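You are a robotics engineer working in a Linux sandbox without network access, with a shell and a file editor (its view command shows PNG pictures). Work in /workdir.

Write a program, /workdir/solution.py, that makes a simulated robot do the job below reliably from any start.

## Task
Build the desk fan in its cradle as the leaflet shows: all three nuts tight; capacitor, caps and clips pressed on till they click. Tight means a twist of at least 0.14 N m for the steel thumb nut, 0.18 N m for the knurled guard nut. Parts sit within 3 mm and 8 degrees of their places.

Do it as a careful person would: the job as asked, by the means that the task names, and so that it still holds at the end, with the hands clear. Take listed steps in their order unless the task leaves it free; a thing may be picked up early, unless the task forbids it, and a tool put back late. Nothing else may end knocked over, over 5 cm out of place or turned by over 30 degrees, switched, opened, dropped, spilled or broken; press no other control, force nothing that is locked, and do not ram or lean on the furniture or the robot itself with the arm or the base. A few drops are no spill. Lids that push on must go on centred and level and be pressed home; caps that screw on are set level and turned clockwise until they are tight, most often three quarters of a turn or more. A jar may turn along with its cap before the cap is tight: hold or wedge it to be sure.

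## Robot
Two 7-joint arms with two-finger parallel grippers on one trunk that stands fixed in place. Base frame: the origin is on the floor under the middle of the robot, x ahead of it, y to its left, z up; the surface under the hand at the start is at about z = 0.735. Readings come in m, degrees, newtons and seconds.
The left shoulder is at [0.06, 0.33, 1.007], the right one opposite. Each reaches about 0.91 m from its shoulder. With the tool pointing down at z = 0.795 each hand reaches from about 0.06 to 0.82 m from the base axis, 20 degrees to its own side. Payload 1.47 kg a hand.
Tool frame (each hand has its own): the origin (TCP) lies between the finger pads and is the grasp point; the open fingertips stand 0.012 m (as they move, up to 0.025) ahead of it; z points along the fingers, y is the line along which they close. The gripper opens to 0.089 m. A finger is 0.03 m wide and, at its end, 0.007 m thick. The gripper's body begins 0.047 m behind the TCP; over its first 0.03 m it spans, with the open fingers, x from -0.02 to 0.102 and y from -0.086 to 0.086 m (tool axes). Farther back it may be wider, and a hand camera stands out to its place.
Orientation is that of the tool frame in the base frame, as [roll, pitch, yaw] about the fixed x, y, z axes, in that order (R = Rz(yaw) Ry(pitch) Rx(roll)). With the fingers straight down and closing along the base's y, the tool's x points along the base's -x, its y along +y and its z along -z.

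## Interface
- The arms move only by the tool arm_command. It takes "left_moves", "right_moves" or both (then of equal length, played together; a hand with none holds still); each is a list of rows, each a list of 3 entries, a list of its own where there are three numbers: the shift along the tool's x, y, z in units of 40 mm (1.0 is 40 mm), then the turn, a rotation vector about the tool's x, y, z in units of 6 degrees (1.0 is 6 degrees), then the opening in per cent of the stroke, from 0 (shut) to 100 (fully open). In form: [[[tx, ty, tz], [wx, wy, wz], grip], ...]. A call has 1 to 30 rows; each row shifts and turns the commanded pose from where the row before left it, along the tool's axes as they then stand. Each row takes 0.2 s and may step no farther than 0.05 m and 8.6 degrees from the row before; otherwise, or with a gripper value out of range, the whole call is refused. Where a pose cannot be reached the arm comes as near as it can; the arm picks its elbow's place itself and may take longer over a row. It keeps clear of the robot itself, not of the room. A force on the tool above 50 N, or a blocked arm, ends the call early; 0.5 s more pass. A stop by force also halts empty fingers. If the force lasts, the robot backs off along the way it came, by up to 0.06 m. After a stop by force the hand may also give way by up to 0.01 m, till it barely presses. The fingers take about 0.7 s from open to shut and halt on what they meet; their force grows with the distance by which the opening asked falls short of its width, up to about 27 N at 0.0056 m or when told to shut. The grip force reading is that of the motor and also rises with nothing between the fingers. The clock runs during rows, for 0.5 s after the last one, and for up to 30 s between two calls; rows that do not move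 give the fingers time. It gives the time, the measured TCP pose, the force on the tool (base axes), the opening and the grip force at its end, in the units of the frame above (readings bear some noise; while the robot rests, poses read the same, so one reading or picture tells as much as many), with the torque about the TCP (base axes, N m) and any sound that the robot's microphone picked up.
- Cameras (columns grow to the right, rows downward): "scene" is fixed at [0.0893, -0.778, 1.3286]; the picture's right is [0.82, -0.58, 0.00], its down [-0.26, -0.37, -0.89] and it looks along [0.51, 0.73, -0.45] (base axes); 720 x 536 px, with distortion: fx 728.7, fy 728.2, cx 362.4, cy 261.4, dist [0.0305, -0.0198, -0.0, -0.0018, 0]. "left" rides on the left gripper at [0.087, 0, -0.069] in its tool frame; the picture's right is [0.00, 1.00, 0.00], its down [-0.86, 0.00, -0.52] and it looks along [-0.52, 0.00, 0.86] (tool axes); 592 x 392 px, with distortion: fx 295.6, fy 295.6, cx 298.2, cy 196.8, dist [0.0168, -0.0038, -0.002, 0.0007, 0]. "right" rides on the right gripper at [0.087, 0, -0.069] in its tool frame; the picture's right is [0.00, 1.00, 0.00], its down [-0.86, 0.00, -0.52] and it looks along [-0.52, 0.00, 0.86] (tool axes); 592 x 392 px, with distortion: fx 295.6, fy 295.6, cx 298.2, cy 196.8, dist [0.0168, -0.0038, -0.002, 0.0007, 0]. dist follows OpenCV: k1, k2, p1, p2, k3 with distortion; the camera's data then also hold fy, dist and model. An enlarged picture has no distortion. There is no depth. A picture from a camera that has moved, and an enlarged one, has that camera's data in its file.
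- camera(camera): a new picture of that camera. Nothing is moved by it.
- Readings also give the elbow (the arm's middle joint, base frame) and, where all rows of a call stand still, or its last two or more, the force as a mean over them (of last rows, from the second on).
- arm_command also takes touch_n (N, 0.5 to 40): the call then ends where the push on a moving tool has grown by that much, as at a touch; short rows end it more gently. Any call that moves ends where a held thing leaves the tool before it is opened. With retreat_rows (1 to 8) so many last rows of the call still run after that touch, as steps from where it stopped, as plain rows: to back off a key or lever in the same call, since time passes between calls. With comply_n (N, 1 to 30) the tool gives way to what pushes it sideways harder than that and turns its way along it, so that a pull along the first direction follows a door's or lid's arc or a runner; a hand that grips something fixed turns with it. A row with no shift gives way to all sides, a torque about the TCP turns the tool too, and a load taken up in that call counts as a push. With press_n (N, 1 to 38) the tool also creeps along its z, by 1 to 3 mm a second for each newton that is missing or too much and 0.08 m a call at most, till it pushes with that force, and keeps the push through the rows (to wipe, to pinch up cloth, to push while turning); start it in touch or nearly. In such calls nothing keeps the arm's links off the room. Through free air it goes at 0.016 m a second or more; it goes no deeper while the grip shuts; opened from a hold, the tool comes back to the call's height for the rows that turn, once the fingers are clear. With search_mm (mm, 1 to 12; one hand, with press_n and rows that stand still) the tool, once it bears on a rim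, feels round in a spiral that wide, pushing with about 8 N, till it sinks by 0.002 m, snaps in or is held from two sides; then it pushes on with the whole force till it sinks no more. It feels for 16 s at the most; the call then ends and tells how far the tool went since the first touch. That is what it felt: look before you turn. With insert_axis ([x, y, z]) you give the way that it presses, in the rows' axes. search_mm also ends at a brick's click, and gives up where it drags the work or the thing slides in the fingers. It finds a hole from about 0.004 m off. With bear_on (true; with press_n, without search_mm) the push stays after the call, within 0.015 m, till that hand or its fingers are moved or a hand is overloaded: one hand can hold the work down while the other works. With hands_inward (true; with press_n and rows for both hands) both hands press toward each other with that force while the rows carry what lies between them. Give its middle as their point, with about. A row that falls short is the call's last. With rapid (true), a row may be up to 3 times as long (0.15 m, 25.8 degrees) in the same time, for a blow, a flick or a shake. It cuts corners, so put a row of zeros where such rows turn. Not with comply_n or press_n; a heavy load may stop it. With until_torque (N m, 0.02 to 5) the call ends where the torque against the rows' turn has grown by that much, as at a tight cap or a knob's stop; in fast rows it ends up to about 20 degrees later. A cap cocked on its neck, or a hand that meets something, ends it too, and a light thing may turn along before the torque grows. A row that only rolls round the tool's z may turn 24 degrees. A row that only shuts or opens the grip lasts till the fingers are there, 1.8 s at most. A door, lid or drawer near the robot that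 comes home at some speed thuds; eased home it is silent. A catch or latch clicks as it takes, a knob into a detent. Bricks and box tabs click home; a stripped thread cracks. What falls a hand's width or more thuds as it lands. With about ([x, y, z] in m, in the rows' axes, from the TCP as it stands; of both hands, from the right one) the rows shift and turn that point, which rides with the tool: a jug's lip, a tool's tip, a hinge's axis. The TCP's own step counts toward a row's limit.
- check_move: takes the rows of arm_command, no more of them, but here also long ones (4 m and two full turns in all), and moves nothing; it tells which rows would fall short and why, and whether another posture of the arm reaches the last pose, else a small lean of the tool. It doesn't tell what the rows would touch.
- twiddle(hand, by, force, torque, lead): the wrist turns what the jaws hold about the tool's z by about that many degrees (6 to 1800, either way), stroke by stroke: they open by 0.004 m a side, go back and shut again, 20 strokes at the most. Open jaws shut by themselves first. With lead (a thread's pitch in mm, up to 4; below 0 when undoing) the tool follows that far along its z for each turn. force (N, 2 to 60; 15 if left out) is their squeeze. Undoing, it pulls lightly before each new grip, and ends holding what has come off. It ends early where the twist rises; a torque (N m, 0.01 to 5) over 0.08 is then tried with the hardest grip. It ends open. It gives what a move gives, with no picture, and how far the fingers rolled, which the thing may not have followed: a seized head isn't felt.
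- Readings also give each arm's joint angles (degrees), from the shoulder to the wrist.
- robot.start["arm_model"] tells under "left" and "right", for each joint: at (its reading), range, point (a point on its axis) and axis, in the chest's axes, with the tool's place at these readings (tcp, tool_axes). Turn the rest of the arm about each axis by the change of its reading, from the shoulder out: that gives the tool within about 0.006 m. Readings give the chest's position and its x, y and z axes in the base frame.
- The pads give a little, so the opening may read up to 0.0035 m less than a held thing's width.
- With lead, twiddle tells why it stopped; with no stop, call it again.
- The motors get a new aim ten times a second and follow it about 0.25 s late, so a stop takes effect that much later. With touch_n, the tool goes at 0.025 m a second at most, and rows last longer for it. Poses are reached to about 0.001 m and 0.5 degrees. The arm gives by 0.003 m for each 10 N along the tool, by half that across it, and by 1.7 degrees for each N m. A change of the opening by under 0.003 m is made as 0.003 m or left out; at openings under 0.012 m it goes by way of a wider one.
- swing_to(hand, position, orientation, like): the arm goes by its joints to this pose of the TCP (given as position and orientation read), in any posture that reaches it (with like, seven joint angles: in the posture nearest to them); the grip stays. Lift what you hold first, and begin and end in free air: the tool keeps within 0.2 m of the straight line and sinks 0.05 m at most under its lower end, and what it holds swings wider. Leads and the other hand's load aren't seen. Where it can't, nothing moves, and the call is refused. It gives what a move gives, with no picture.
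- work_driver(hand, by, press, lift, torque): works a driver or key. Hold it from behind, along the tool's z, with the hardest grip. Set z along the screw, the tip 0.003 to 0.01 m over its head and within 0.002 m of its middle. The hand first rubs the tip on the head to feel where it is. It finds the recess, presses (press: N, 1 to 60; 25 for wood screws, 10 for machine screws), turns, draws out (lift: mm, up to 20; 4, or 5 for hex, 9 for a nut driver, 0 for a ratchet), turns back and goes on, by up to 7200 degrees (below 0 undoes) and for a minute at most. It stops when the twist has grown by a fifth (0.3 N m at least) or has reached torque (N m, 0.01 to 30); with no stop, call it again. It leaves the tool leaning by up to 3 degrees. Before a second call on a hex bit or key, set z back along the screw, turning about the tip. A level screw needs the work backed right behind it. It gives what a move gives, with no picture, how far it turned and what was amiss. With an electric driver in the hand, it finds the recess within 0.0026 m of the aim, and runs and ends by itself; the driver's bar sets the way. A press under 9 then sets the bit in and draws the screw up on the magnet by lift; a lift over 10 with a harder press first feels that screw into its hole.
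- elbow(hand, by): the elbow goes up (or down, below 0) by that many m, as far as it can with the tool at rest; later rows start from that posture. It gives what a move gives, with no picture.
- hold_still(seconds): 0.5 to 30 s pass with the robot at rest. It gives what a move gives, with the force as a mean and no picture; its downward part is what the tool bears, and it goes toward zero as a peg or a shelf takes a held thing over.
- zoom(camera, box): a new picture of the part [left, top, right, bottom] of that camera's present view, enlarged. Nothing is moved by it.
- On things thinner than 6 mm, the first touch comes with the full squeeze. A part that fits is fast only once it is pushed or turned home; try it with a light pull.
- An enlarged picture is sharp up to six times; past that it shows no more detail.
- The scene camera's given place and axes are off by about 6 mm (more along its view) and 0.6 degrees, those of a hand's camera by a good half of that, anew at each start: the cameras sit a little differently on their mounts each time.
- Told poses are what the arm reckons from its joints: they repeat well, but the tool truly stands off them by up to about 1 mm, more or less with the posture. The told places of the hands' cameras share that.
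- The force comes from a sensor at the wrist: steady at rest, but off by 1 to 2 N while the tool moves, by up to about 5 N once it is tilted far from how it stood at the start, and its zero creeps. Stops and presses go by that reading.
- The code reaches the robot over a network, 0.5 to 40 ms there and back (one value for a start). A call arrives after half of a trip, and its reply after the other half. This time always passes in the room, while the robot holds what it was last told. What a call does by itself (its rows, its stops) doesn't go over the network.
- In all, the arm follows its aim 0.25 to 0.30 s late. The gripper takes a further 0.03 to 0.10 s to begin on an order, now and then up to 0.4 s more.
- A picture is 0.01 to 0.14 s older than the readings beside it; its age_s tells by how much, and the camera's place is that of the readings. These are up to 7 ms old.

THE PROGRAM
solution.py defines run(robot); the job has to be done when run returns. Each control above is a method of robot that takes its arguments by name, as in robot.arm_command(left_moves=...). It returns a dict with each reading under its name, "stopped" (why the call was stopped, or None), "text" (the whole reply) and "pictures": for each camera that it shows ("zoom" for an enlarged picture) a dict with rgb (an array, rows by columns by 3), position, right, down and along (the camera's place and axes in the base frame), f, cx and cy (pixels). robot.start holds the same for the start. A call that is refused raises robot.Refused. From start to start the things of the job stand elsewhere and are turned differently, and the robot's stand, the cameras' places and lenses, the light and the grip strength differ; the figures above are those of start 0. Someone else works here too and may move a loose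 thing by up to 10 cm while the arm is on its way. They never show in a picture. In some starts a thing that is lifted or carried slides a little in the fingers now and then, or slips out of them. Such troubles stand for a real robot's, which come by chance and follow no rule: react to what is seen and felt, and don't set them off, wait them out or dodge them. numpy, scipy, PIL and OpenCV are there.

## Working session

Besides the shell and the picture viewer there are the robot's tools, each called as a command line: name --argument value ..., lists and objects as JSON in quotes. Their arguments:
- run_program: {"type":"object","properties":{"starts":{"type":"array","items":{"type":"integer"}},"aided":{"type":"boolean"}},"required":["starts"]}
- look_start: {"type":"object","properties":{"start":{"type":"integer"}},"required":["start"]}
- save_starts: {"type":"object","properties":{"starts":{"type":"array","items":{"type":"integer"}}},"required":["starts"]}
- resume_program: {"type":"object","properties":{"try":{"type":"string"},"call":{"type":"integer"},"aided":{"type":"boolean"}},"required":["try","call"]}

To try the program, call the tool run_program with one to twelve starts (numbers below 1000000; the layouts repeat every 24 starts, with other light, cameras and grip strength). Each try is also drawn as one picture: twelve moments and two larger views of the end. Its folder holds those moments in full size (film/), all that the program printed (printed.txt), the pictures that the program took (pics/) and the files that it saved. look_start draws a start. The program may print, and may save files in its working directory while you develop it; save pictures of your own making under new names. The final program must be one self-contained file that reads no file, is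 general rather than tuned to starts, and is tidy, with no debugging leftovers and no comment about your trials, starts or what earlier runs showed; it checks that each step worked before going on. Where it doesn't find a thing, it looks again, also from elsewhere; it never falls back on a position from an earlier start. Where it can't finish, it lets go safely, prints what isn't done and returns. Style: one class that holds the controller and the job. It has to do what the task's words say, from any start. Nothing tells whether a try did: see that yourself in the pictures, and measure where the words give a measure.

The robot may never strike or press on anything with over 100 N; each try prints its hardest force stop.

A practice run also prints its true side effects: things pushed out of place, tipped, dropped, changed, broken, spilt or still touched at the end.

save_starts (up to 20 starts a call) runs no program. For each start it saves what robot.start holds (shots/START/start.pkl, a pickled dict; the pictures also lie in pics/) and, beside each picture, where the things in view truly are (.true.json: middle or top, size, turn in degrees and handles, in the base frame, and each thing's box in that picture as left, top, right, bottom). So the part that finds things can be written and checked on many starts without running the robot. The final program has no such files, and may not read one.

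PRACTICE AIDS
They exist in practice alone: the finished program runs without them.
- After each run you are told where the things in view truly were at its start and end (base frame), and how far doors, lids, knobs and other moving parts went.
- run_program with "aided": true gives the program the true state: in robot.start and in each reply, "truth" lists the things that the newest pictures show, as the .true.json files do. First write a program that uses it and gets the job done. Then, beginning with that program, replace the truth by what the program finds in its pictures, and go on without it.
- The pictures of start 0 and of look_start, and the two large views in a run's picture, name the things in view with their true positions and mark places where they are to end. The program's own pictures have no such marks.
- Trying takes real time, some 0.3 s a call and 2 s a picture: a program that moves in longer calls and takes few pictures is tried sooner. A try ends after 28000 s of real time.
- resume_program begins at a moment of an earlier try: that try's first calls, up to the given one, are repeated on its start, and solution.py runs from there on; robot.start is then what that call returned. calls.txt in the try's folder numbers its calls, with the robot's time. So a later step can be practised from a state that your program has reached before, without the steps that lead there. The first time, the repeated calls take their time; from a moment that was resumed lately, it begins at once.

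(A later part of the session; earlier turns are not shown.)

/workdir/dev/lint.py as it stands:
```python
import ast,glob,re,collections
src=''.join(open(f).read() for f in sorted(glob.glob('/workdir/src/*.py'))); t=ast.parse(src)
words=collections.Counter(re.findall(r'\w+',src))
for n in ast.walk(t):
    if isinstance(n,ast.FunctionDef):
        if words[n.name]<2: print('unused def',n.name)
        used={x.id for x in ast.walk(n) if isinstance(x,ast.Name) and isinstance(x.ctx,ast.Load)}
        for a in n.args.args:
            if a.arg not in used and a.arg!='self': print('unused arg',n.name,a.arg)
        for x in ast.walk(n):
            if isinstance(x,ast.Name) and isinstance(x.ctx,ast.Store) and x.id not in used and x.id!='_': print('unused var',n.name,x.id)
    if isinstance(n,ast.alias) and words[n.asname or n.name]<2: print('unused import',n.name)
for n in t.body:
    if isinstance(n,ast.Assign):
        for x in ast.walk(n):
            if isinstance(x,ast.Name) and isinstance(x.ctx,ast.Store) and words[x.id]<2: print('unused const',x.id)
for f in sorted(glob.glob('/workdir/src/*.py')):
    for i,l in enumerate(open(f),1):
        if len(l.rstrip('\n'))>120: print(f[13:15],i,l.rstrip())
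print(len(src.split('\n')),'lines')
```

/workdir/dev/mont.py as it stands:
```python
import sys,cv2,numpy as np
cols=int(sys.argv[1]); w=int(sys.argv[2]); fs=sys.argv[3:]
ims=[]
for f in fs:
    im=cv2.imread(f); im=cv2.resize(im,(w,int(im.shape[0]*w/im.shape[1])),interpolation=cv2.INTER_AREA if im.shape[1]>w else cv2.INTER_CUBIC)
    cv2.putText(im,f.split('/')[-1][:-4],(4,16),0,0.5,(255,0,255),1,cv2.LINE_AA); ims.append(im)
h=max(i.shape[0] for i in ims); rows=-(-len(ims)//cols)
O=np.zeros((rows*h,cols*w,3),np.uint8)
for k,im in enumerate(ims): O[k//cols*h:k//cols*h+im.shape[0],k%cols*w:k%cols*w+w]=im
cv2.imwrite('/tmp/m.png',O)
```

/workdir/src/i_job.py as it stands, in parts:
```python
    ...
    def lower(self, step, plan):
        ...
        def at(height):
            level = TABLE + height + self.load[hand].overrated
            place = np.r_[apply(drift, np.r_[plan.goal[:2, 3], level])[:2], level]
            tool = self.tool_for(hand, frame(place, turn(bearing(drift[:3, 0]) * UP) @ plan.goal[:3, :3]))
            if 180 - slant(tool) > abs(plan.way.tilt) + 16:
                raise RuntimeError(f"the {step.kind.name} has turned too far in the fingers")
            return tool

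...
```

```bash
cd /workdir && sed -i 's/abs(plan.way.tilt) + 16/abs(plan.way.tilt) + 14/' src/i_job.py && python3 dev/lint.py; export OMP_NUM_THREADS=1; (python3 dev/pl.py 030_start47 030_start53 030_start55 030_start60 026_start38 026_start39 027_start43 027_start44 027_start28 > /tmp/p1.txt 2>&1 &  python3 dev/pl.py 030_start64 030_start78 028_start48 028_start49 026_start41 026_start42 027_start45 027_start46 025_start33 > /tmp/p2.txt 2>&1; wait); cat /tmp/p1.txt /tmp/p2.txt
```

```text
unused def run
unused def __init__
1887 lines
030_start47 19s <capacitor l-48 90>0> <guard nut r0 0>0> <spinner c r0 0>0> <guard cli r0 0>0> <badge cap l0 0>0> r0/6 r-12/7 r0/1 r0/1 r-12/3 r0/3 r0/6 r0/1 r0/1 r0/1 r12/3 l0/2 r0/2 l0/3 r0/2 r0/2 l0/4 r0/4 l0/2
030_start53 17s <oil wick  r-12 0>0> <rotor r-96 90>90> <capacitor l36 90>0> <badge cap r0 0>0> r0/6 r0/4 r0/1 r-48/5 r-12/3 r0/3 r0/3 r0/1 r0/1 r0/1 l12/3 l0/2 l0/2 l0/3 l24/8 r0/2 r0/4 r24/6 r0/1
030_start55 42s <capacitor l48 90>90> <capacitor l-48 90>0> <guard cli r0 0>0> <guard cli r0 0>0> r0/5 r-12/7 r0/1 r0/0 r-12/4 r-12/4 r0/3 r0/1 r0/1 r0/1 r12/3 l0/5 r0/2 r0/3 r0/2 r0/2 r0/4 r0/4 r0/1
030_start60 14s <rotor r72 90>90> <capacitor r-60 90>0> r0/5 r0/5 r0/1 r36/5 r-12/4 r0/3 r0/3 r0/1 r0/1 r0/1 r12/3 l0/2 r0/4 r0/3 r0/2 r0/2 l-24/6 r24/6 r-24/10
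026_start38 19s <oil wick  l0 0>0> <thrust co l0 0>0> <capacitor l36 90>0> <spinner c r0 0>0> l0/5 l0/4 r0/1 l0/1 l-12/3 l-24/6 r0/3 r0/1 r0/1 r0/1 l12/3 l0/2 l-12/5 l0/2 r0/2 r0/2 l12/6 r-12/4 r12/4
026_start39 41s <capacitor r-72 90>90> <capacitor l-48 90>0> <spinner c l0 0>0> <badge cap l-12 0>0> l0/5 l0/5 l0/1 l-24/3 l-12/3 l0/3 l0/3 l0/4 l0/2 r0/2 r12/3 l0/2 l0/1 l0/2 l0/1 r-12/6 l-12/5 r-12/4 l0/2
027_start43 45s <oil wick  r0 0>0> <thrust co r0 0>0> <spacer sl r0 0>0> <spacer sl r0 0>0> <thumb nut l0 0>0> <thumb nut r0 0>0> <capacitor l60 90>90> <capacitor l36 90>0> <guard nut r0 0>0> <guard cli l0 0>0> <badge cap l-12 0>0> l0/5 r0/4 r0/1 r0/0 r-12/3 r0/3 r0/3 r0/1 l0/2 r0/2 l12/3 l0/2 r0/2 l0/3 l0/2 r0/3 l0/4 l-24/6 l0/2
027_start44 19s <capacitor l-48 90>0> <guard cli l0 0>0> <guard cli l0 0>0> l0/5 l0/5 l0/1 l0/0 l-12/3 l0/3 l-12/4 l0/2 l0/1 r0/2 l12/3 l0/2 l0/2 l0/2 l24/5 r-12/5 l0/4 l0/4 l-12/4
027_start28 21s <oil wick  l0 0>0> <thrust co r0 0>0> <capacitor l-60 90>0> <guard cli l0 0>0> <badge cap r0 0>0> l0/6 l0/4 r0/1 r-12/2 r-12/4 l0/4 r0/3 r0/1 l0/2 r0/2 l12/3 l0/2 l12/4 l0/2 l24/6 r0/2 l0/4 l0/4 r0/2
030_start64 34s <capacitor l48 90>90> <capacitor l-48 90>0> <guard nut l-12 0>0> <guard cli l-12 0>0> <badge cap l0 0>0> l0/5 l0/4 r-12/3 r-12/2 l-12/4 l0/3 l0/3 l0/1 l0/1 l0/2 l12/3 l0/2 l0/2 l0/2 l0/1 r-12/5 l0/4 r0/4 l0/2
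030_start78 47s <oil wick  r-48 0>0> <capacitor l84 90>90> <capacitor l-48 90>0> <spinner c l-12 0>0> <guard cli r0 0>0> l0/5 l0/5 r0/2 l0/1 r-12/4 l-24/7 r0/3 l0/2 r-12/4 r0/1 l12/3 l0/2 l0/1 l0/2 r0/3 r0/4 l0/4 r0/4 r-12/3
028_start48 31s <thumb nut r-24 0>0> <capacitor r-96 90>90> <capacitor l-48 90>0> l0/5 l0/4 l0/2 l0/1 l-12/4 l0/3 r0/3 r0/3 l0/2 l0/1 l12/3 l0/2 l0/1 l0/2 l0/3 r-12/4 l0/4 r-12/4 l12/4
028_start49 17s <capacitor r-60 90>0> <guard cli r0 0>0> l0/5 l0/4 l0/1 l0/1 l-12/3 l-12/5 r0/3 r0/2 l0/2 r0/2 r12/3 l0/2 l0/2 l0/2 l0/1 r0/2 r-12/7 r0/4 l-12/5
026_start41 18s <oil wick  l0 0>0> <thrust co r0 0>0> <spacer sl r0 0>0> <spacer sl r0 0>0> <thumb nut r0 0>0> <thumb nut r0 0>0> <capacitor l-60 90>0> <guard nut r0 0>0> <badge cap l0 0>0> l0/5 l0/4 r0/1 l0/1 r-12/4 r0/4 r0/3 r0/2 l0/2 r0/2 l12/3 l0/2 r0/2 l0/3 l0/1 r0/2 l24/8 l0/5 l0/1
026_start42 16s <oil wick  r0 0>0> <thrust co r0 0>0> <capacitor l36 90>0> <guard nut r0 0>0> <badge cap l0 0>0> l0/5 l0/4 r0/1 l-12/2 l-12/4 l0/3 r0/3 r0/1 r0/1 r0/1 l12/3 l0/2 r0/2 l0/3 l-12/4 r0/2 l-24/7 r0/4 l0/2
027_start45 16s <oil wick  r0 0>0> <thrust co l0 0>0> <capacitor r-48 90>0> <spinner c r-12 0>0> <guard cli r-12 0>0> r0/5 r0/4 r0/1 r0/1 l-12/4 l-24/6 r0/3 r0/2 r0/2 r0/2 r12/3 l0/2 r0/2 l0/3 r0/2 r0/3 l24/7 r0/4 l-24/6
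027_start46 16s <oil wick  l0 0>0> <thrust co r-12 0>0> <capacitor l36 90>0> l0/5 l0/4 r-12/5 r0/1 r-12/4 l0/3 r0/3 r0/1 r0/2 r0/1 l12/3 l0/2 l0/1 l0/2 l0/1 r0/2 l-12/4 r0/4 l0/3
025_start33 27s <oil wick  l0 0>0> <thrust co r0 0>0> <thumb nut r12 0>0> <capacitor l36 90>0> <guard cli l0 0>0> <badge cap r0 0>0> l0/5 l0/4 r0/1 r-12/3 r-12/4 l12/6 l0/3 r0/2 r0/2 r0/1 r12/3 l0/2 l0/1 l0/2 l0/1 r0/2 l0/6 r0/4 r0/2
```

```bash
cd /workdir && dev/mk && tail -1 solution.py && cp -r src /tmp/src_031
```

```text
_CFG = {}
```

run_program --starts '[50,57,61,62,63,65,66,67]'

```text
start 50: the program ran to its end; ended at 729 s after 275 calls; force stops 0; side effects: none; picture: runs/031_start50/film.png
truly, at the start (base frame, m): bronze bush middle [0.651, -0.057, 0.741], turned -98.0 degrees; oil wick ring middle [0.523, -0.015, 0.739], turned -96.0 degrees; motor stator middle [0.443, 0.062, 0.753], turned 78.0 degrees; motor rotor middle [0.566, -0.021, 0.795], turned -117.0 degrees; thrust collar middle [0.701, -0.122, 0.74], turned -30.0 degrees; spacer sleeve middle [0.445, -0.024, 0.741], turned 170.0 degrees; spacer sleeve middle [0.594, -0.068, 0.741], turned -114.0 degrees; motor end bell middle [0.469, -0.217, 0.754], turned 25.0 degrees; rear fan guard middle [0.75, 0.312, 0.757], turned -91.0 degrees; fan propeller middle [0.455, 0.325, 0.744], turned -59.0 degrees; front fan guard middle [0.736, -0.256, 0.754], turned -6.0 degrees; steel thumb nut middle [0.513, -0.301, 0.741], turned 113.0 degrees; steel thumb nut middle [0.377, -0.327, 0.741], turned 69.0 degrees; motor capacitor middle [0.799, 0.168, 0.743], turned -138.0 degrees; knurled guard nut middle [0.582, 0.29, 0.74], turned -24.0 degrees; spinner cap middle [0.767, 0.04, 0.742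], turned 55.0 degrees
truly, at the end (base frame, m): bronze bush middle [0.651, -0.057, 0.741], turned -98.0 degrees; oil wick ring middle [0.523, -0.015, 0.739], turned -96.0 degrees; motor stator middle [0.443, 0.062, 0.753], turned 78.0 degrees; motor rotor middle [0.566, -0.021, 0.795], turned -117.0 degrees; thrust collar middle [0.701, -0.122, 0.74], turned -30.0 degrees; spacer sleeve middle [0.445, -0.024, 0.741], turned 170.0 degrees; spacer sleeve middle [0.594, -0.068, 0.741], turned -114.0 degrees; motor end bell middle [0.469, -0.217, 0.754], turned 25.0 degrees; rear fan guard middle [0.703, 0.253, 0.757], turned -91.0 degrees; fan propeller middle [0.455, 0.325, 0.744], turned -59.0 degrees; front fan guard middle [0.736, -0.256, 0.754], turned -6.0 degrees; steel thumb nut middle [0.513, -0.301, 0.741], turned 113.0 degrees; steel thumb nut middle [0.377, -0.327, 0.741], turned 69.0 degrees; motor capacitor middle [0.799, 0.168, 0.743], turned -138.0 degrees; knurled guard nut middle [0.582, 0.29, 0.74], turned -24.0 degrees; spinner cap middle [0.767, 0.04, 0.742], turned 55.0 degrees
Setback: the capacitor is not between the fingers.
Setback: the capacitor is not between the fingers.
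Setback: the capacitor is not between the fingers.
Setback: the capacitor is not between the fingers.
Setback: the capacitor is not between the fingers.
Setback: the capacitor is not between the fingers.
Setback: the capacitor is not between the fingers.
Setback: the capacitor is not between the fingers.
Stopped: the bronze bush could not be fitted. Not fitted: bronze bush, oil wick ring, stator, rotor, thrust collar, spacer sleeve, spacer sleeve, end bell, thumb nut, thumb nut, capacitor, rear guard, guard nut, propeller, spinner cap, front guard, guard clip, guard clip, badge cap

start 57: the program ran to its end; ended at 1288 s after 692 calls; force stops 0; side effects: none; picture: runs/031_start57/film.png
truly, at the start (base frame, m): bronze bush middle [0.583, 0.156, 0.741], turned -66.0 degrees; oil wick ring middle [0.682, 0.15, 0.739], turned -123.0 degrees; motor stator middle [0.673, -0.058, 0.753], turned -90.0 degrees; motor rotor middle [0.744, -0.004, 0.795], turned 76.0 degrees; thrust collar middle [0.385, -0.046, 0.74], turned 171.0 degrees; spacer sleeve middle [0.766, 0.09, 0.741], turned 129.0 degrees; spacer sleeve middle [0.444, 0.085, 0.741], turned -80.0 degrees; motor end bell middle [0.296, -0.197, 0.754], turned 117.0 degrees; rear fan guard middle [0.709, 0.314, 0.757], turned -90.0 degrees; fan propeller middle [0.387, 0.18, 0.744], turned 91.0 degrees; front fan guard middle [0.664, -0.254, 0.754], turned 7.0 degrees; steel thumb nut middle [0.355, -0.086, 0.741], turned -49.0 degrees; steel thumb nut middle [0.568, -0.381, 0.741], turned 87.0 degrees; motor capacitor middle [0.522, 0.143, 0.743], turned 128.0 degrees; knurled guard nut middle [0.442, 0.32, 0.74], turned 69.0 degrees; spinner cap middle [0.586, 0.258, 0.742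], turned -25.0 degrees
truly, at the end (base frame, m): bronze bush middle [0.59, 0.043, 0.762], turned -69.0 degrees; oil wick ring middle [0.59, 0.043, 0.76], turned -151.0 degrees; motor stator middle [0.59, 0.044, 0.785], turned -90.0 degrees; motor rotor middle [0.59, 0.043, 0.817], turned 91.0 degrees; thrust collar middle [0.59, 0.043, 0.8], turned 171.0 degrees; spacer sleeve middle [0.59, 0.092, 0.801], turned 23.0 degrees; spacer sleeve middle [0.59, -0.005, 0.801], turned -111.0 degrees; motor end bell middle [0.59, 0.042, 0.826], turned 90.0 degrees; rear fan guard middle [0.59, 0.043, 0.853], turned -95.0 degrees; fan propeller middle [0.598, 0.048, 0.857], turned 31.0 degrees; front fan guard middle [0.591, 0.043, 0.88], turned 85.0 degrees; steel thumb nut middle [0.59, 0.091, 0.818], turned -64.0 degrees; steel thumb nut middle [0.59, -0.005, 0.818], turned -91.0 degrees; motor capacitor middle [0.54, 0.043, 0.763], turned -90.0 degrees; knurled guard nut middle [0.59, 0.042, 0.839], turned 34.0 degrees; spinner cap middle [0.59, 0.043, 0.874], turned -40.0 degrees
Setback: row 2 steps farther than a row can; nothing moved.
The fan is built.

start 61: the program ran to its end; ended at 1311 s after 716 calls; force stops 0; side effects: none; picture: runs/031_start61/film.png
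truly, at the start (base frame, m): bronze bush middle [0.653, -0.085, 0.741], turned -31.0 degrees; oil wick ring middle [0.736, -0.1, 0.739], turned -122.0 degrees; motor stator middle [0.465, -0.019, 0.753], turned 171.0 degrees; motor rotor middle [0.455, -0.169, 0.795], turned 13.0 degrees; thrust collar middle [0.388, 0.145, 0.74], turned 75.0 degrees; spacer sleeve middle [0.683, -0.021, 0.741], turned 150.0 degrees; spacer sleeve middle [0.576, 0.128, 0.741], turned 45.0 degrees; motor end bell middle [0.521, -0.322, 0.754], turned -7.0 degrees; rear fan guard middle [0.71, 0.198, 0.757], turned -90.0 degrees; fan propeller middle [0.53, 0.237, 0.744], turned 12.0 degrees; front fan guard middle [0.7, -0.329, 0.754], turned 0.0 degrees; steel thumb nut middle [0.322, -0.218, 0.741], turned 170.0 degrees; steel thumb nut middle [0.603, -0.177, 0.741], turned -41.0 degrees; motor capacitor middle [0.683, 0.049, 0.743], turned 59.0 degrees; knurled guard nut middle [0.521, 0.095, 0.74], turned -171.0 degrees; spinner cap middle [0.622, 0.052, 0.742], turned 159.0 degrees
truly, at the end (base frame, m): bronze bush middle [0.59, -0.057, 0.762], turned 15.0 degrees; motor stator middle [0.59, -0.057, 0.785], turned 90.0 degrees; motor rotor middle [0.59, -0.057, 0.817], turned 27.0 degrees; thrust collar middle [0.59, -0.056, 0.8], turned 64.0 degrees; spacer sleeve middle [0.59, -0.105, 0.801], turned 178.0 degrees; spacer sleeve middle [0.589, -0.009, 0.801], turned -10.0 degrees; motor end bell middle [0.59, -0.057, 0.826], turned 90.0 degrees; rear fan guard middle [0.591, -0.058, 0.853], turned -90.0 degrees; fan propeller middle [0.599, -0.052, 0.857], turned 30.0 degrees; front fan guard middle [0.591, -0.057, 0.88], turned 90.0 degrees; steel thumb nut middle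 [0.59, -0.105, 0.818], turned 175.0 degrees; steel thumb nut middle [0.59, -0.009, 0.818], turned -41.0 degrees; motor capacitor middle [0.54, -0.057, 0.763], turned -90.0 degrees; knurled guard nut middle [0.59, -0.057, 0.839], turned 163.0 degrees; spinner cap middle [0.59, -0.057, 0.874], turned 175.0 degrees; rim clip middle [0.591, 0.038, 0.872], turned -122.0 degrees
Setback: the capacitor did not stay as it was set down.
Setback: the guard clip is not between the fingers.
The fan is built.

start 62: the program ran to its end; ended at 1184 s after 637 calls; force stops 0; side effects: none; picture: runs/031_start62/film.png
truly, at the start (base frame, m): bronze bush middle [0.473, 0.11, 0.741], turned 34.0 degrees; oil wick ring middle [0.349, 0.056, 0.739], turned -56.0 degrees; motor stator middle [0.445, -0.053, 0.753], turned 5.0 degrees; motor rotor middle [0.657, 0.071, 0.795], turned -10.0 degrees; thrust collar middle [0.67, 0.013, 0.74], turned -93.0 degrees; spacer sleeve middle [0.772, -0.009, 0.741], turned 44.0 degrees; spacer sleeve middle [0.445, -0.363, 0.741], turned -76.0 degrees; motor end bell middle [0.419, -0.244, 0.754], turned -75.0 degrees; rear fan guard middle [0.71, 0.248, 0.757], turned -90.0 degrees; fan propeller middle [0.515, 0.292, 0.744], turned -46.0 degrees; front fan guard middle [0.649, -0.282, 0.754], turned -16.0 degrees; steel thumb nut middle [0.48, -0.387, 0.741], turned -100.0 degrees; steel thumb nut middle [0.308, -0.066, 0.741], turned 138.0 degrees; motor capacitor middle [0.528, 0.136, 0.743], turned -32.0 degrees; knurled guard nut middle [0.742, 0.052, 0.74], turned 159.0 degrees; spinner cap middle [0.61, -0.106, 0.742], turned 61.0 degrees
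truly, at the end (base frame, m): bronze bush middle [0.59, -0.007, 0.762], turned 36.0 degrees; oil wick ring middle [0.59, -0.007, 0.76], turned -59.0 degrees; motor stator middle [0.59, -0.006, 0.785], turned 89.0 degrees; motor rotor middle [0.589, -0.007, 0.817], turned -9.0 degrees; thrust collar middle [0.59, -0.007, 0.8], turned -82.0 degrees; spacer sleeve middle [0.591, 0.041, 0.801], turned 43.0 degrees; spacer sleeve middle [0.59, -0.054, 0.801], turned -15.0 degrees; motor end bell middle [0.589, -0.007, 0.826], turned -90.0 degrees; rear fan guard middle [0.59, -0.007, 0.853], turned -90.0 degrees; fan propeller middle [0.59, -0.017, 0.857], turned -89.0 degrees; front fan guard middle [0.59, -0.006, 0.88], turned 90.0 degrees; steel thumb nut middle [0.59, 0.041, 0.818], turned 131.0 degrees; motor capacitor middle [0.54, -0.007, 0.763], turned -90.0 degrees; knurled guard nut middle [0.589, -0.007, 0.839], turned -168.0 degrees; spinner cap middle [0.59, -0.007, 0.874], turned 108.0 degrees; rim clip middle [0.59, 0.089, 0.872], turned -98.0 degrees
The fan is built.

start 63: the program ran to its end; ended at 1321 s after 709 calls; force stops 0; side effects: none; picture: runs/031_start63/film.png
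truly, at the start (base frame, m): bronze bush middle [0.525, 0.079, 0.741], turned 110.0 degrees; oil wick ring middle [0.726, 0.143, 0.739], turned 109.0 degrees; motor stator middle [0.566, -0.023, 0.753], turned -37.0 degrees; motor rotor middle [0.765, -0.027, 0.795], turned -98.0 degrees; thrust collar middle [0.478, 0.203, 0.74], turned 144.0 degrees; spacer sleeve middle [0.532, 0.132, 0.741], turned 114.0 degrees; spacer sleeve middle [0.543, 0.244, 0.741], turned -121.0 degrees; motor end bell middle [0.365, -0.226, 0.754], turned 138.0 degrees; rear fan guard middle [0.76, 0.348, 0.757], turned -90.0 degrees; fan propeller middle [0.488, 0.359, 0.744], turned -78.0 degrees; front fan guard middle [0.777, -0.203, 0.754], turned -1.0 degrees; steel thumb nut middle [0.443, -0.102, 0.741], turned -77.0 degrees; steel thumb nut middle [0.501, -0.231, 0.741], turned -136.0 degrees; motor capacitor middle [0.679, -0.003, 0.743], turned -72.0 degrees; knurled guard nut middle [0.382, 0.098, 0.74], turned -134.0 degrees; spinner cap middle [0.613, 0.189, 0.742], turned 119.0 degrees
truly, at the end (base frame, m): bronze bush middle [0.64, 0.093, 0.762], turned 108.0 degrees; oil wick ring middle [0.64, 0.093, 0.76], turned 79.0 degrees; motor stator middle [0.64, 0.093, 0.785], turned 90.0 degrees; thrust collar middle [0.641, 0.093, 0.8], turned 171.0 degrees; spacer sleeve middle [0.639, 0.045, 0.801], turned 83.0 degrees; spacer sleeve middle [0.64, 0.141, 0.801], turned -169.0 degrees; motor end bell middle [0.64, 0.093, 0.826], turned 90.0 degrees; rear fan guard middle [0.641, 0.093, 0.853], turned -90.0 degrees; fan propeller middle [0.641, 0.083, 0.857], turned -89.0 degrees; front fan guard middle [0.642, 0.093, 0.88], turned 90.0 degrees; steel thumb nut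 middle [0.64, 0.141, 0.818], turned -138.0 degrees; motor capacitor middle [0.59, 0.093, 0.763], turned -90.0 degrees; knurled guard nut middle [0.64, 0.093, 0.839], turned -129.0 degrees; spinner cap middle [0.641, 0.093, 0.874], turned 179.0 degrees; rim clip middle [0.642, 0.189, 0.872], turned 175.0 degrees; rim clip middle [0.641, -0.003, 0.872], turned 159.0 degrees
Setback: the thrust collar is not between the fingers.
Setback: the capacitor is not where it was.
The fan is built.

start 65: the program ran to its end; ended at 2053 s after 970 calls; force stops 0; side effects: none; picture: runs/031_start65/film.png
truly, at the start (base frame, m): bronze bush middle [0.507, 0.133, 0.741], turned 138.0 degrees; oil wick ring middle [0.372, 0.056, 0.739], turned 176.0 degrees; motor stator middle [0.509, -0.109, 0.753], turned -3.0 degrees; motor rotor middle [0.495, 0.019, 0.795], turned 168.0 degrees; thrust collar middle [0.401, 0.006, 0.74], turned -147.0 degrees; spacer sleeve middle [0.42, -0.198, 0.741], turned 91.0 degrees; spacer sleeve middle [0.372, -0.248, 0.741], turned -69.0 degrees; motor end bell middle [0.511, -0.283, 0.754], turned 139.0 degrees; rear fan guard middle [0.71, 0.298, 0.757], turned -90.0 degrees; fan propeller middle [0.413, 0.254, 0.744], turned -110.0 degrees; front fan guard middle [0.7, -0.229, 0.754], turned 0.0 degrees; steel thumb nut middle [0.28, -0.117, 0.741], turned -148.0 degrees; steel thumb nut middle [0.364, -0.056, 0.741], turned 166.0 degrees; motor capacitor middle [0.4, 0.375, 0.743], turned 131.0 degrees; knurled guard nut middle [0.66, -0.074, 0.74], turned -173.0 degrees; spinner cap middle [0.567, 0.269, 0.742], turned 51.0 degrees
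truly, at the end (base frame, m): bronze bush middle [0.59, 0.043, 0.762], turned 136.0 degrees; oil wick ring middle [0.59, 0.043, 0.76], turned 179.0 degrees; motor stator middle [0.59, 0.043, 0.785], turned 90.0 degrees; motor rotor middle [0.589, 0.043, 0.817], turned 170.0 degrees; thrust collar middle [0.589, 0.044, 0.8], turned -134.0 degrees; spacer sleeve middle [0.59, 0.09, 0.801], turned 145.0 degrees; spacer sleeve middle [0.59, -0.005, 0.801], turned -24.0 degrees; motor end bell middle [0.59, 0.043, 0.826], turned 90.0 degrees; rear fan guard middle [0.589, 0.044, 0.853], turned -90.0 degrees; fan propeller middle [0.589, 0.034, 0.857], turned -90.0 degrees; front fan guard middle [0.59, 0.044, 0.88], turned 90.0 degrees; steel thumb nut middle [0.59, -0.005, 0.818], turned -160.0 degrees; steel thumb nut middle [0.59, 0.091, 0.818], turned 143.0 degrees; motor capacitor middle [0.54, 0.043, 0.763], turned 90.0 degrees; knurled guard nut middle [0.59, 0.043, 0.839], turned -19.0 degrees; spinner cap middle [0.589, 0.043, 0.874], turned 20.0 degrees
Setback: the stator is not where it was.
Setback: the thrust collar has turned too far in the fingers.
Setback: the capacitor did not click.
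Setback: the rear guard has slipped out of the fingers.
Setback: the rear guard is not seen on its seat.
Setback: the propeller has turned too far in the fingers.
Setback: the propeller is not between the fingers.
The fan is built.

start 66: the program ran to its end; ended at 1480 s after 766 calls; force stops 0; side effects: none; picture: runs/031_start66/film.png
truly, at the start (base frame, m): bronze bush middle [0.506, 0.055, 0.741], turned 128.0 degrees; oil wick ring middle [0.707, -0.093, 0.739], turned -164.0 degrees; motor stator middle [0.398, -0.155, 0.753], turned 85.0 degrees; motor rotor middle [0.767, 0.105, 0.795], turned -81.0 degrees; thrust collar middle [0.376, -0.029, 0.74], turned 77.0 degrees; spacer sleeve middle [0.481, -0.083, 0.741], turned 98.0 degrees; spacer sleeve middle [0.584, 0.129, 0.741], turned -169.0 degrees; motor end bell middle [0.469, -0.289, 0.754], turned 11.0 degrees; rear fan guard middle [0.661, 0.262, 0.757], turned -88.0 degrees; fan propeller middle [0.421, 0.188, 0.744], turned -67.0 degrees; front fan guard middle [0.7, -0.279, 0.754], turned 0.0 degrees; steel thumb nut middle [0.663, -0.04, 0.741], turned -155.0 degrees; steel thumb nut middle [0.379, -0.377, 0.741], turned -129.0 degrees; motor capacitor middle [0.464, 0.008, 0.743], turned 167.0 degrees; knurled guard nut middle [0.59, -0.126, 0.74], turned -48.0 degrees; spinner cap middle [0.76, 0.026, 0.742], turned 18.0 degrees
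truly, at the end (base frame, m): bronze bush middle [0.589, -0.007, 0.762], turned 106.0 degrees; oil wick ring middle [0.59, -0.006, 0.76], turned -121.0 degrees; motor stator middle [0.59, -0.007, 0.785], turned 90.0 degrees; motor rotor middle [0.589, -0.007, 0.817], turned -81.0 degrees; thrust collar middle [0.589, -0.007, 0.8], turned 87.0 degrees; spacer sleeve middle [0.59, -0.054, 0.801], turned 128.0 degrees; spacer sleeve middle [0.59, 0.041, 0.801], turned 130.0 degrees; motor end bell middle [0.59, -0.007, 0.826], turned 91.0 degrees; rear fan guard middle [0.591, -0.007, 0.853], turned -90.0 degrees; fan propeller middle [0.589, -0.017, 0.857], turned -90.0 degrees; front fan guard middle [0.592, -0.007, 0.88], turned 90.0 degrees; steel thumb nut middle [0.59, 0.041, 0.818], turned -131.0 degrees; motor capacitor middle [0.54, -0.007, 0.763], turned -90.0 degrees; knurled guard nut middle [0.59, -0.007, 0.839], turned -53.0 degrees; spinner cap middle [0.589, -0.007, 0.874], turned 34.0 degrees; rim clip middle [0.59, -0.103, 0.872], turned 2.0 degrees
Setback: the capacitor is not where it was.
Setback: the propeller has slipped out of the fingers.
The fan is built.

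start 67: the program ran to its end; ended at 1814 s after 954 calls; force stops 0; side effects: none; picture: runs/031_start67/film.png
truly, at the start (base frame, m): bronze bush middle [0.552, 0.076, 0.741], turned 85.0 degrees; oil wick ring middle [0.658, -0.172, 0.739], turned -151.0 degrees; motor stator middle [0.39, -0.084, 0.753], turned 83.0 degrees; motor rotor middle [0.601, -0.277, 0.795], turned -178.0 degrees; thrust collar middle [0.507, -0.292, 0.74], turned -110.0 degrees; spacer sleeve middle [0.493, -0.363, 0.741], turned -15.0 degrees; spacer sleeve middle [0.458, -0.037, 0.741], turned 119.0 degrees; motor end bell middle [0.462, -0.428, 0.754], turned 175.0 degrees; rear fan guard middle [0.691, 0.207, 0.757], turned -84.0 degrees; fan propeller middle [0.342, 0.194, 0.744], turned -167.0 degrees; front fan guard middle [0.763, -0.366, 0.754], turned 179.0 degrees; steel thumb nut middle [0.469, -0.205, 0.741], turned 9.0 degrees; steel thumb nut middle [0.501, -0.083, 0.741], turned 21.0 degrees; motor capacitor middle [0.727, -0.103, 0.743], turned -90.0 degrees; knurled guard nut middle [0.501, -0.146, 0.74], turned 142.0 degrees; spinner cap middle [0.497, 0.121, 0.742], turned 41.0 degrees
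truly, at the end (base frame, m): bronze bush middle [0.589, -0.057, 0.762], turned 73.0 degrees; oil wick ring middle [0.59, -0.056, 0.76], turned -121.0 degrees; motor stator middle [0.59, -0.056, 0.785], turned 90.0 degrees; motor rotor middle [0.589, -0.057, 0.817], turned -148.0 degrees; thrust collar middle [0.589, -0.057, 0.8], turned -76.0 degrees; spacer sleeve middle [0.59, -0.104, 0.801], turned 41.0 degrees; spacer sleeve middle [0.59, -0.008, 0.801], turned 164.0 degrees; motor end bell middle [0.589, -0.057, 0.826], turned -90.0 degrees; rear fan guard middle [0.59, -0.057, 0.853], turned -90.0 degrees; fan propeller middle [0.581, -0.052, 0.857], turned 149.0 degrees; front fan guard middle [0.591, -0.057, 0.88], turned -90.0 degrees; steel thumb nut middle [0.59, -0.105, 0.818], turned 34.0 degrees; steel thumb nut middle [0.59, -0.009, 0.818], turned -126.0 degrees; motor capacitor middle [0.54, -0.057, 0.763], turned 90.0 degrees; knurled guard nut middle [0.589, -0.057, 0.839], turned -45.0 degrees; spinner cap middle [0.589, -0.057, 0.874], turned 51.0 degrees
Setback: the stator has slipped out of the fingers.
Setback: the capacitor has slipped out of the fingers.
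Setback: the propeller has slipped out of the fingers.
Setback: the spinner cap has slipped out of the fingers.
Setback: the spinner cap has slipped out of the fingers.
Setback: the guard clip is not between the fingers.
The fan is built.
```

```bash
cd /workdir && grep -v "#" runs/031_start50/log.txt | cut -c1-220 | head -40; grep -n -B8 -A6 "row 2 steps" runs/031_start57/log.txt | cut -c1-220
```

```text
  fit1 calibrate cradle sup 0.52 col 1.00 d [ 0.9  1.  -0. ] [-0.   0.   0.2] at [ 1.  -0.9 -1.8] slant 0.00
  fit2 calibrate cradle sup 0.52 col 1.00 d [-0. -0. -0.] [-0.  0.  0.] at [ 1.  -0.9 -1.8] slant 0.00
  calibrate 42s left [638.2  42.8 735. ] 89.81 [ 1.3 -0.5  4.6] [-0.03, -0.01, -0.19]
  fit3 calibrate cradle sup 0.62 col 1.00 d [1.1 2.3 0. ] [-0.   0.   0.1] at [ 2.3 -1.  -1.8] slant 0.00
  fit4 calibrate cradle sup 0.62 col 1.00 d [0. 0. 0.] [-0.  0. -0.] at [ 2.3 -1.  -1.8] slant 0.00
  calibrate 28s right [638.4  44.1 735. ] 89.71 [ 3.8 -1.6  2.6] [0.36, -0.05, 0.01]
  take_stock 133s rear guard 0.64 [749. 312.] 0; front guard 0.62 [ 733. -257.] 0; propeller 0.64 [448. 334.] 0; stator 0.51 [441.  63.] 0; end bell 0.59 [ 469. -219.] 0; wooden stand 0.65 [804. -92.] 0; badge cap 0.53 [
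== checkpoint 0 call 67
STEP 0 bronze bush clock 159.10 real 263
  plan_relay 3s capacitor (array([390., 180.]), 0)
 take capacitor [797.3 168.5 742.9] ('left', 10.5, -60, -4, 1.5, 'open', 44, 'az', 131, -90)
  fit5 take capacitor sup 0.54 col 1.00 d [ 1.1 -1.6 -0. ] [ 0.  -0.  -0.2] at [ 114.2 -168.2    7.8] slant 90.00
  fit6 take capacitor sup 0.10 col 1.00 d [ 2.5 -1.9  0.4] [-0. -0.  0.] at [ 112.4 -170.7    8.2] slant 90.00
PRINT Setback: the capacitor is not between the fingers.
  hunt1 capacitor 3 41s 0.52 [ 125. -159.    8.] s90; 0.32 [ 160. -111.   13.] s0; 0.25 [170. -47.  15.] s88
  hunt2 capacitor 3 16s 0.52 [ 125. -159.    8.] s90
  RETRIEVE capacitor (array([ 125., -159.,    8.]), 90, 0.52) TRUE {}
  plan_relay 10s capacitor (array([390., 180.]), 0)
 take capacitor [797.3 167.7 743.4] ('left', 14.5, -60, -4, 1.5, 'open', 44, 'az', 131, -90)
  fit7 take capacitor sup 0.51 col 1.00 d [ 0.7 -0.3 -0.3] [0.  0.  0.1] at [ 114.7 -167.8    8.2] slant 90.00
  fit8 take capacitor sup 0.13 col 1.00 d [ 1.8 -1.1  0.2] [-0. -0.  0.] at [ 113.7 -169.6    8.4] slant 90.00
PRINT Setback: the capacitor is not between the fingers.
  hunt3 capacitor 3 16s 0.52 [ 125. -158.    9.] s90; 0.32 [ 160. -111.   13.] s0; 0.29 [175. -49.   8.] s90
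  hunt4 capacitor 3 6s 0.52 [ 125. -158.    9.] s90
  RETRIEVE capacitor (array([ 125., -158.,    9.]), 90, 0.52) TRUE {}
  plan_relay 4s capacitor (array([390., 180.]), 0)
 take capacitor [797.1 167.7 743.6] ('left', 16.2, -60, 0, 1.5, 'open', 44, 'az', 131, -90)
  fit9 take capacitor sup 0.52 col 1.00 d [ 0.7 -0.3 -0.3] [0.  0.  0.2] at [ 114.8 -167.7    8.3] slant 90.00
  fit10 take capacitor sup 0.00 col 0.25 d [0. 0. 0.] [0. 0. 0.] at [ 114.8 -167.7    8.3] slant 90.00
PRINT Setback: the capacitor is not between the fingers.
  hunt5 capacitor 3 15s 0.51 [ 124. -158.    9.] s90; 0.31 [ 60. -31.  27.] s103; 0.28 [176. -47.   8.] s90
  hunt6 capacitor 3 7s 0.52 [ 125. -159.    8.] s90
  RETRIEVE capacitor (array([ 125., -159.,    8.]), 90, 0.52) TRUE {}
  plan_relay 6s capacitor (array([390., 180.]), 0)
 take capacitor [797.5 167.7 743.3] ('left', 22.5, -60, -4, 1.5, 'open', 44, 'az', 131, -90)
  fit11 take capacitor sup 0.53 col 1.00 d [ 0.8 -0.6 -0.2] [0. 0. 0.] at [ 114.4 -168.1    8.1] slant 90.00
  fit12 take capacitor sup 0.12 col 1.00 d [1.3 1.1 0. ] [-0.   0.   0.5] at [ 115.6 -169.4    8.1] slant 90.00
PRINT Setback: the capacitor is not between the fingers.
  hunt7 capacitor 3 15s 0.52 [ 124. -158.    8.] s90; 0.32 [ 159. -111.   13.] s0; 0.31 [ 60. -31.  26.] s77
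  hunt8 capacitor 3 8s 0.50 [ 125. -159.    8.] s90
511-  fit95 weigh_up guard nut sup 0.40 col 0.05 d [ 0. -0. -0.] [-0.   0.1  0. ] at [ -0.6   0.6 156. ] slant 0.07
512-  fit96 sight cradle sup 0.44 col 0.00 d [-0.3  0.1  0.1] [-0.  -0.  -0.1] at [0.1 0.3 0.1] slant 0.00
513-    #480 arm_c l 1  t 897.10 [590.3  41.9 914. ] F [0.6, 0.0, 0.0] T 0.01 az -30 j3 6 w 35.70 28.00  
514-    #481 arm_c l 4 {'touch_n': 5} t 898.40 [589.6  41.5 907.7] F [0.6, -0.3, -0.3] T 0.00 az -30 j3 6 w 35.70 27.60  
515-    #482 arm_c l 12 {'touch_n': 6} t 901.40 [591.3  42.9 871.3] F [0.3, -0.4, -0.1] T 0.00 az -30 j3 4 w 35.30 27.80 stopped in row 12 (left hand): TOUCH 
516-    #483 arm_c l 2 {'press_n': 8, 'search_mm': 3} t 919.00 [590.3  42.6 865.7] F [-3.6, -9.9, 7.6] T -0.03 az -32 j3 4 w 34.90 27.80  {'the left tool went since the first touch': [0.0, 0.0002, -0.001]}
517-  insert 81s height 104.25
518-    #484 arm_c l 10  t 922.60 [593.4  52.  858.9] F [-0.2, -0.9, 3.9] T 0.02 az -91 j3 15 w 41.20 0.00  
519:PRINT Setback: row 2 steps farther than a row can; nothing moved.
520-    #486 arm_c l 5  t 924.20 [593.5  52.8 906.7] F [0.8, 0.0, 0.1] T -0.01 az -91 j3 16 w 41.20 0.10  
521-    #487 arm_c l 2  t 925.30 [593.   51.9 957.6] F [0.3, 0.0, -0.4] T 0.00 az -91 j3 16 w 41.20 0.00  
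522-    #488 swing l 0  t 926.30 [593.7  52.3 960.3] F [0.9, 0.1, -0.1] T 0.00 az -91 j3 1 w 41.20 0.10  
523-    #489 arm_c l 16  t 930.50 [528.2  40.7 926.2] F [0.6, -0.5, 0.2] T 0.01 az -178 j3 14 w 88.80 0.00  
524-    #491 arm_c l 15  t 934.10 [575.8 -18.3 926.5] F [0.1, -0.1, 0.1] T 0.01 az -104 j3 1 w 88.80 0.00  
525-    #493 arm_c l 15  t 937.70 [605.4  34.6 939.6] F [0.6, 0.0, -0.2] T -0.01 az -29 j3 -9 w 88.80 0.00  
```

```bash
cd /workdir && grep -n "take capacitor" -A7 runs/031_start50/log.txt | cut -c1-220 | head -70; grep "take_stock" runs/031_start50/log.txt; python3 dev/mont.py 3 500 runs/031_start50/f00{5,6,7,8,9}.jpg runs/031_start50/f010.jpg
```

```text
51: take capacitor [797.3 168.5 742.9] ('left', 10.5, -60, -4, 1.5, 'open', 44, 'az', 131, -90)
52-    #68 arm_c l 2  t 166.30 [752.3 209.7 919.5] F [-0.2, 0.3, -0.4] T 0.01 az 137 j3 -25 w 88.70 0.20  
53-    #69 swing l 0  t 167.50 [752.1 209.1 919.4] F [0.1, -0.2, -0.2] T -0.01 az 138 j3 1 w 88.70 0.10  
54-    #70 arm_c l 7  t 169.70 [789.  177.8 839.7] F [0.2, -0.5, 0.3] T 0.02 az 131 j3 13 w 64.00 0.10  
55-    #71 arm_c l 2 {'touch_n': 10} t 170.90 [788.8 177.4 822.9] F [0.5, -0.2, -0.2] T -0.01 az 131 j3 13 w 64.00 0.00  
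56:  fit5 take capacitor sup 0.54 col 1.00 d [ 1.1 -1.6 -0. ] [ 0.  -0.  -0.2] at [ 114.2 -168.2    7.8] slant 90.00
57-    #73 arm_c l 4 {'touch_n': 10} t 173.00 [790.  176.7 785.7] F [0.6, -0.3, -0.2] T -0.02 az 131 j3 13 w 44.10 0.10  
58-    #74 arm_c l 4 {'touch_n': 6} t 174.40 [790.7 175.9 768.4] F [0.5, -0.4, -0.2] T 0.00 az 131 j3 14 w 44.10 0.10  
59:  fit6 take capacitor sup 0.10 col 1.00 d [ 2.5 -1.9  0.4] [-0. -0.  0.] at [ 112.4 -170.7    8.2] slant 90.00
60-PRINT Setback: the capacitor is not between the fingers.
61-    #76 arm_c l 5  t 176.00 [790.1 175.5 818.5] F [0.5, -0.2, -0.2] T -0.02 az 131 j3 12 w 44.10 0.10  
62-    #77 arm_c l 7  t 178.10 [753.6 207.9 875.1] F [0.2, -0.2, 0.2] T 0.00 az 137 j3 -2 w 88.70 0.00  
63-    #79 arm_c l 27  t 184.10 [761.7 174.1 885. ] F [0.1, 0.1, -0.1] T -0.01 az -12 j3 22 w 88.70 0.10  
64-    #81 arm_c l 2  t 185.10 [762.  174.2 924. ] F [0.6, -0.1, -0.6] T -0.01 az -12 j3 24 w 88.70 0.10  
65-    #82 swing l 0  t 186.40 [762.6 174.1 924.7] F [0.5, -0.2, -0.3] T 0.02 az -12 j3 0 w 88.70 0.00  
66-    #83 arm_c l 27  t 192.40 [739.5 146.7 875.5] F [0.2, 0.1, 0.1] T 0.00 az -162 j3 25 w 88.70 0.10  
--
79: take capacitor [797.3 167.7 743.4] ('left', 14.5, -60, -4, 1.5, 'open', 44, 'az', 131, -90)
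80-    #96 arm_c l 2  t 241.60 [751.9 208.7 919.5] F [0.2, 0.2, -0.6] T 0.01 az 137 j3 -25 w 88.70 0.10  
81-    #97 swing l 0  t 242.80 [752.4 208.4 920. ] F [0.0, 0.0, -0.2] T 0.00 az 138 j3 0 w 88.70 0.00  
82-    #98 arm_c l 7  t 245.40 [788.6 177.3 839.7] F [0.3, -0.3, -0.5] T 0.01 az 131 j3 12 w 64.00 0.10  
83-    #99 arm_c l 2 {'touch_n': 10} t 247.30 [788.7 177.2 823.7] F [0.3, -0.5, -0.5] T 0.01 az 131 j3 12 w 64.00 0.10  
84:  fit7 take capacitor sup 0.51 col 1.00 d [ 0.7 -0.3 -0.3] [0.  0.  0.1] at [ 114.7 -167.8    8.2] slant 90.00
85-    #101 arm_c l 4 {'touch_n': 10} t 249.50 [789.8 177.  786.9] F [0.5, -0.3, -0.1] T -0.01 az 131 j3 12 w 44.10 0.00  
86-    #102 arm_c l 4 {'touch_n': 6} t 250.80 [790.1 177.1 768.9] F [0.6, -0.2, -0.3] T -0.02 az 131 j3 12 w 44.10 0.00  
87:  fit8 take capacitor sup 0.13 col 1.00 d [ 1.8 -1.1  0.2] [-0. -0.  0.] at [ 113.7 -169.6    8.4] slant 90.00
88-PRINT Setback: the capacitor is not between the fingers.
89-    #104 arm_c l 5  t 252.50 [789.2 177.4 818.2] F [0.5, -0.2, -0.5] T -0.01 az 131 j3 11 w 44.10 0.00  
90-    #105 arm_c l 7  t 254.40 [752.7 209.  875.6] F [0.4, 0.0, -0.1] T -0.01 az 138 j3 -3 w 88.70 0.10  
91-    #107 arm_c l 27  t 260.50 [761.1 175.  883.9] F [0.4, 0.0, -0.2] T 0.00 az -12 j3 23 w 88.70 0.10  
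92-    #109 arm_c l 2  t 261.50 [760.9 174.4 924.1] F [0.4, -0.3, -0.4] T 0.01 az -12 j3 25 w 88.70 0.00  
93-    #110 swing l 0  t 262.90 [762.2 174.4 925.6] F [0.2, -0.4, 0.0] T 0.02 az -12 j3 0 w 88.70 0.00  
94-    #111 arm_c l 27  t 268.90 [739.7 147.2 876.2] F [0.2, 0.0, 0.0] T 0.00 az -162 j3 25 w 88.70 0.00  
--
107: take capacitor [797.1 167.7 743.6] ('left', 16.2, -60, 0, 1.5, 'open', 44, 'az', 131, -90)
108-    #124 arm_c l 2  t 316.70 [751.8 208.9 920.5] F [0.4, 0.0, -0.4] T -0.01 az 137 j3 -25 w 88.70 0.00  
109-    #125 swing l 0  t 318.00 [752.2 208.  920.5] F [0.6, 0.2, -0.5] T -0.01 az 137 j3 0 w 88.70 0.10  
110-    #126 arm_c l 7  t 320.50 [789.6 177.5 836.8] F [0.7, -0.2, -0.6] T -0.04 az 131 j3 12 w 64.00 0.10  
111-    #127 arm_c l 2 {'touch_n': 10} t 321.70 [789.6 176.6 820.6] F [0.9, -0.3, -0.4] T -0.04 az 131 j3 12 w 64.00 0.00  
112:  fit9 take capacitor sup 0.52 col 1.00 d [ 0.7 -0.3 -0.3] [0.  0.  0.2] at [ 114.8 -167.7    8.3] slant 90.00
113-    #129 arm_c l 4 {'touch_n': 10} t 323.90 [789.8 176.6 783.3] F [0.7, -0.3, -0.1] T -0.02 az 131 j3 12 w 44.10 0.00  
114-    #130 arm_c l 4 {'touch_n': 6} t 325.20 [789.4 177.1 763.7] F [0.5, -0.2, -0.5] T -0.03 az 131 j3 13 w 44.10 0.00  
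115:  fit10 take capacitor sup 0.00 col 0.25 d [0. 0. 0.] [0. 0. 0.] at [ 114.8 -167.7    8.3] slant 90.00
116-PRINT Setback: the capacitor is not between the fingers.
117-    #132 arm_c l 5  t 326.80 [789.9 176.7 814. ] F [0.7, 0.0, -0.6] T -0.04 az 131 j3 12 w 44.10 0.10  
118-    #133 arm_c l 7  t 328.80 [752.6 209.5 875.4] F [0.3, -0.2, -0.2] T -0.01 az 138 j3 -3 w 88.70 0.00  
119-    #135 arm_c l 27  t 334.90 [761.6 175.3 884. ] F [0.7, 0.0, -0.1] T -0.02 az -12 j3 21 w 88.70 0.10  
120-    #137 arm_c l 2  t 335.90 [761.1 174.9 923.3] F [0.5, -0.6, -0.4] T 0.03 az -12 j3 25 w 88.70 0.00  
121-    #138 swing l 0  t 337.20 [761.9 174.9 925.3] F [0.7, -0.1, 0.0] T -0.01 az -13 j3 0 w 88.70 0.00  
122-    #139 arm_c l 27  t 343.10 [739.3 147.2 876.8] F [0.2, 0.1, 0.1] T 0.00 az -162 j3 26 w 88.70 0.00  
--
135: take capacitor [797.5 167.7 743.3] ('left', 22.5, -60, -4, 1.5, 'open', 44, 'az', 131, -90)
136-    #152 arm_c l 2  t 391.40 [752.2 208.4 920.9] F [0.8, 0.0, -0.3] T -0.02 az 138 j3 -25 w 88.70 0.00  
137-    #153 swing l 0  t 392.70 [752.4 208.6 920.3] F [0.6, 0.0, -0.1] T -0.01 az 138 j3 0 w 88.70 0.00  
138-    #154 arm_c l 7  t 395.00 [789.3 176.9 840.2] F [0.6, 0.0, -0.4] T -0.03 az 131 j3 12 w 64.00 0.00  
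139-    #155 arm_c l 2 {'touch_n': 10} t 396.20 [789.4 177.1 823.5] F [0.5, -0.1, -0.3] T -0.02 az 131 j3 12 w 64.00 0.10  
140:  fit11 take capacitor sup 0.53 col 1.00 d [ 0.8 -0.6 -0.2] [0. 0. 0.] at [ 114.4 -168.1    8.1] slant 90.00
141-    #157 arm_c l 4 {'touch_n': 10} t 398.30 [789.6 175.7 786.8] F [0.4, 0.0, -0.2] T -0.01 az 131 j3 12 w 44.10 0.20  
142-    #158 arm_c l 4 {'touch_n': 6} t 399.70 [790.7 176.7 768.6] F [0.7, -0.2, -0.3] T -0.03 az 131 j3 12 w 44.10 0.00  
143:  fit12 take capacitor sup 0.12 col 1.00 d [1.3 1.1 0. ] [-0.   0.   0.5] at [ 115.6 -169.4    8.1] slant 90.00
144-PRINT Setback: the capacitor is not between the fingers.
145-    #160 arm_c l 5  t 401.30 [790.4 177.  818. ] F [0.5, -0.6, -0.4] T 0.00 az 131 j3 13 w 44.10 0.10  
146-    #161 arm_c l 7  t 403.30 [752.5 209.1 876.1] F [0.6, -0.1, -0.2] T -0.01 az 138 j3 -1 w 88.70 0.10  
147-    #163 arm_c l 27  t 409.40 [761.9 175.3 884.2] F [0.6, -0.2, -0.1] T 0.00 az -12 j3 22 w 88.70 0.20  
148-    #165 arm_c l 2  t 410.40 [762.6 174.7 923.8] F [0.6, -0.3, -0.4] T 0.01 az -12 j3 25 w 88.70 0.10  
149-    #166 swing l 0  t 411.70 [762.1 174.2 924.8] F [0.7, -0.5, -0.1] T 0.01 az -13 j3 0 w 88.70 0.00  
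150-    #167 arm_c l 27  t 417.60 [739.4 146.8 876.5] F [0.5, -0.1, 0.1] T 0.00 az -162 j3 26 w 88.70 0.10  
--
163: take capacitor [797.4 167.8 743.3] ('left', 26.5, -60, -4, 1.5, 'open', 44, 'az', 131, -90)
164-    #180 arm_c l 2  t 467.10 [752.  208.8 921.3] F [0.3, 0.2, -0.2] T 0.00 az 138 j3 -25 w 88.70 0.10  
  take_stock 133s rear guard 0.64 [749. 312.] 0; front guard 0.62 [ 733. -257.] 0; propeller 0.64 [448. 334.] 0; stator 0.51 [441.  63.] 0; end bell 0.59 [ 469. -219.] 0; wooden stand 0.65 [804. -92.] 0; badge cap 0.53 [733. 136.] 0; guard nut 0.59 [580. 290.] 0; oil wick ring 0.70 [521. -15.] 0; spinner cap 0.47 [767.  39.] 0; thrust collar 0.61 [ 698. -123.] 0; guard clip 0.47 [554. 189.] 0; guard clip 0.47 [ 625. -106.] 0; rotor 0.53 [566. -21.] 0; bronze bush 0.59 [650. -57.] 0; thumb nut 0.59 [ 511. -302.] 0; thumb nut 0.49 [ 375. -329.] 0; capacitor 0.48 [797. 168.] 90; spacer sleeve 0.52 [442. -24.] 0; spacer sleeve 0.48 [592. -68.] 0
```

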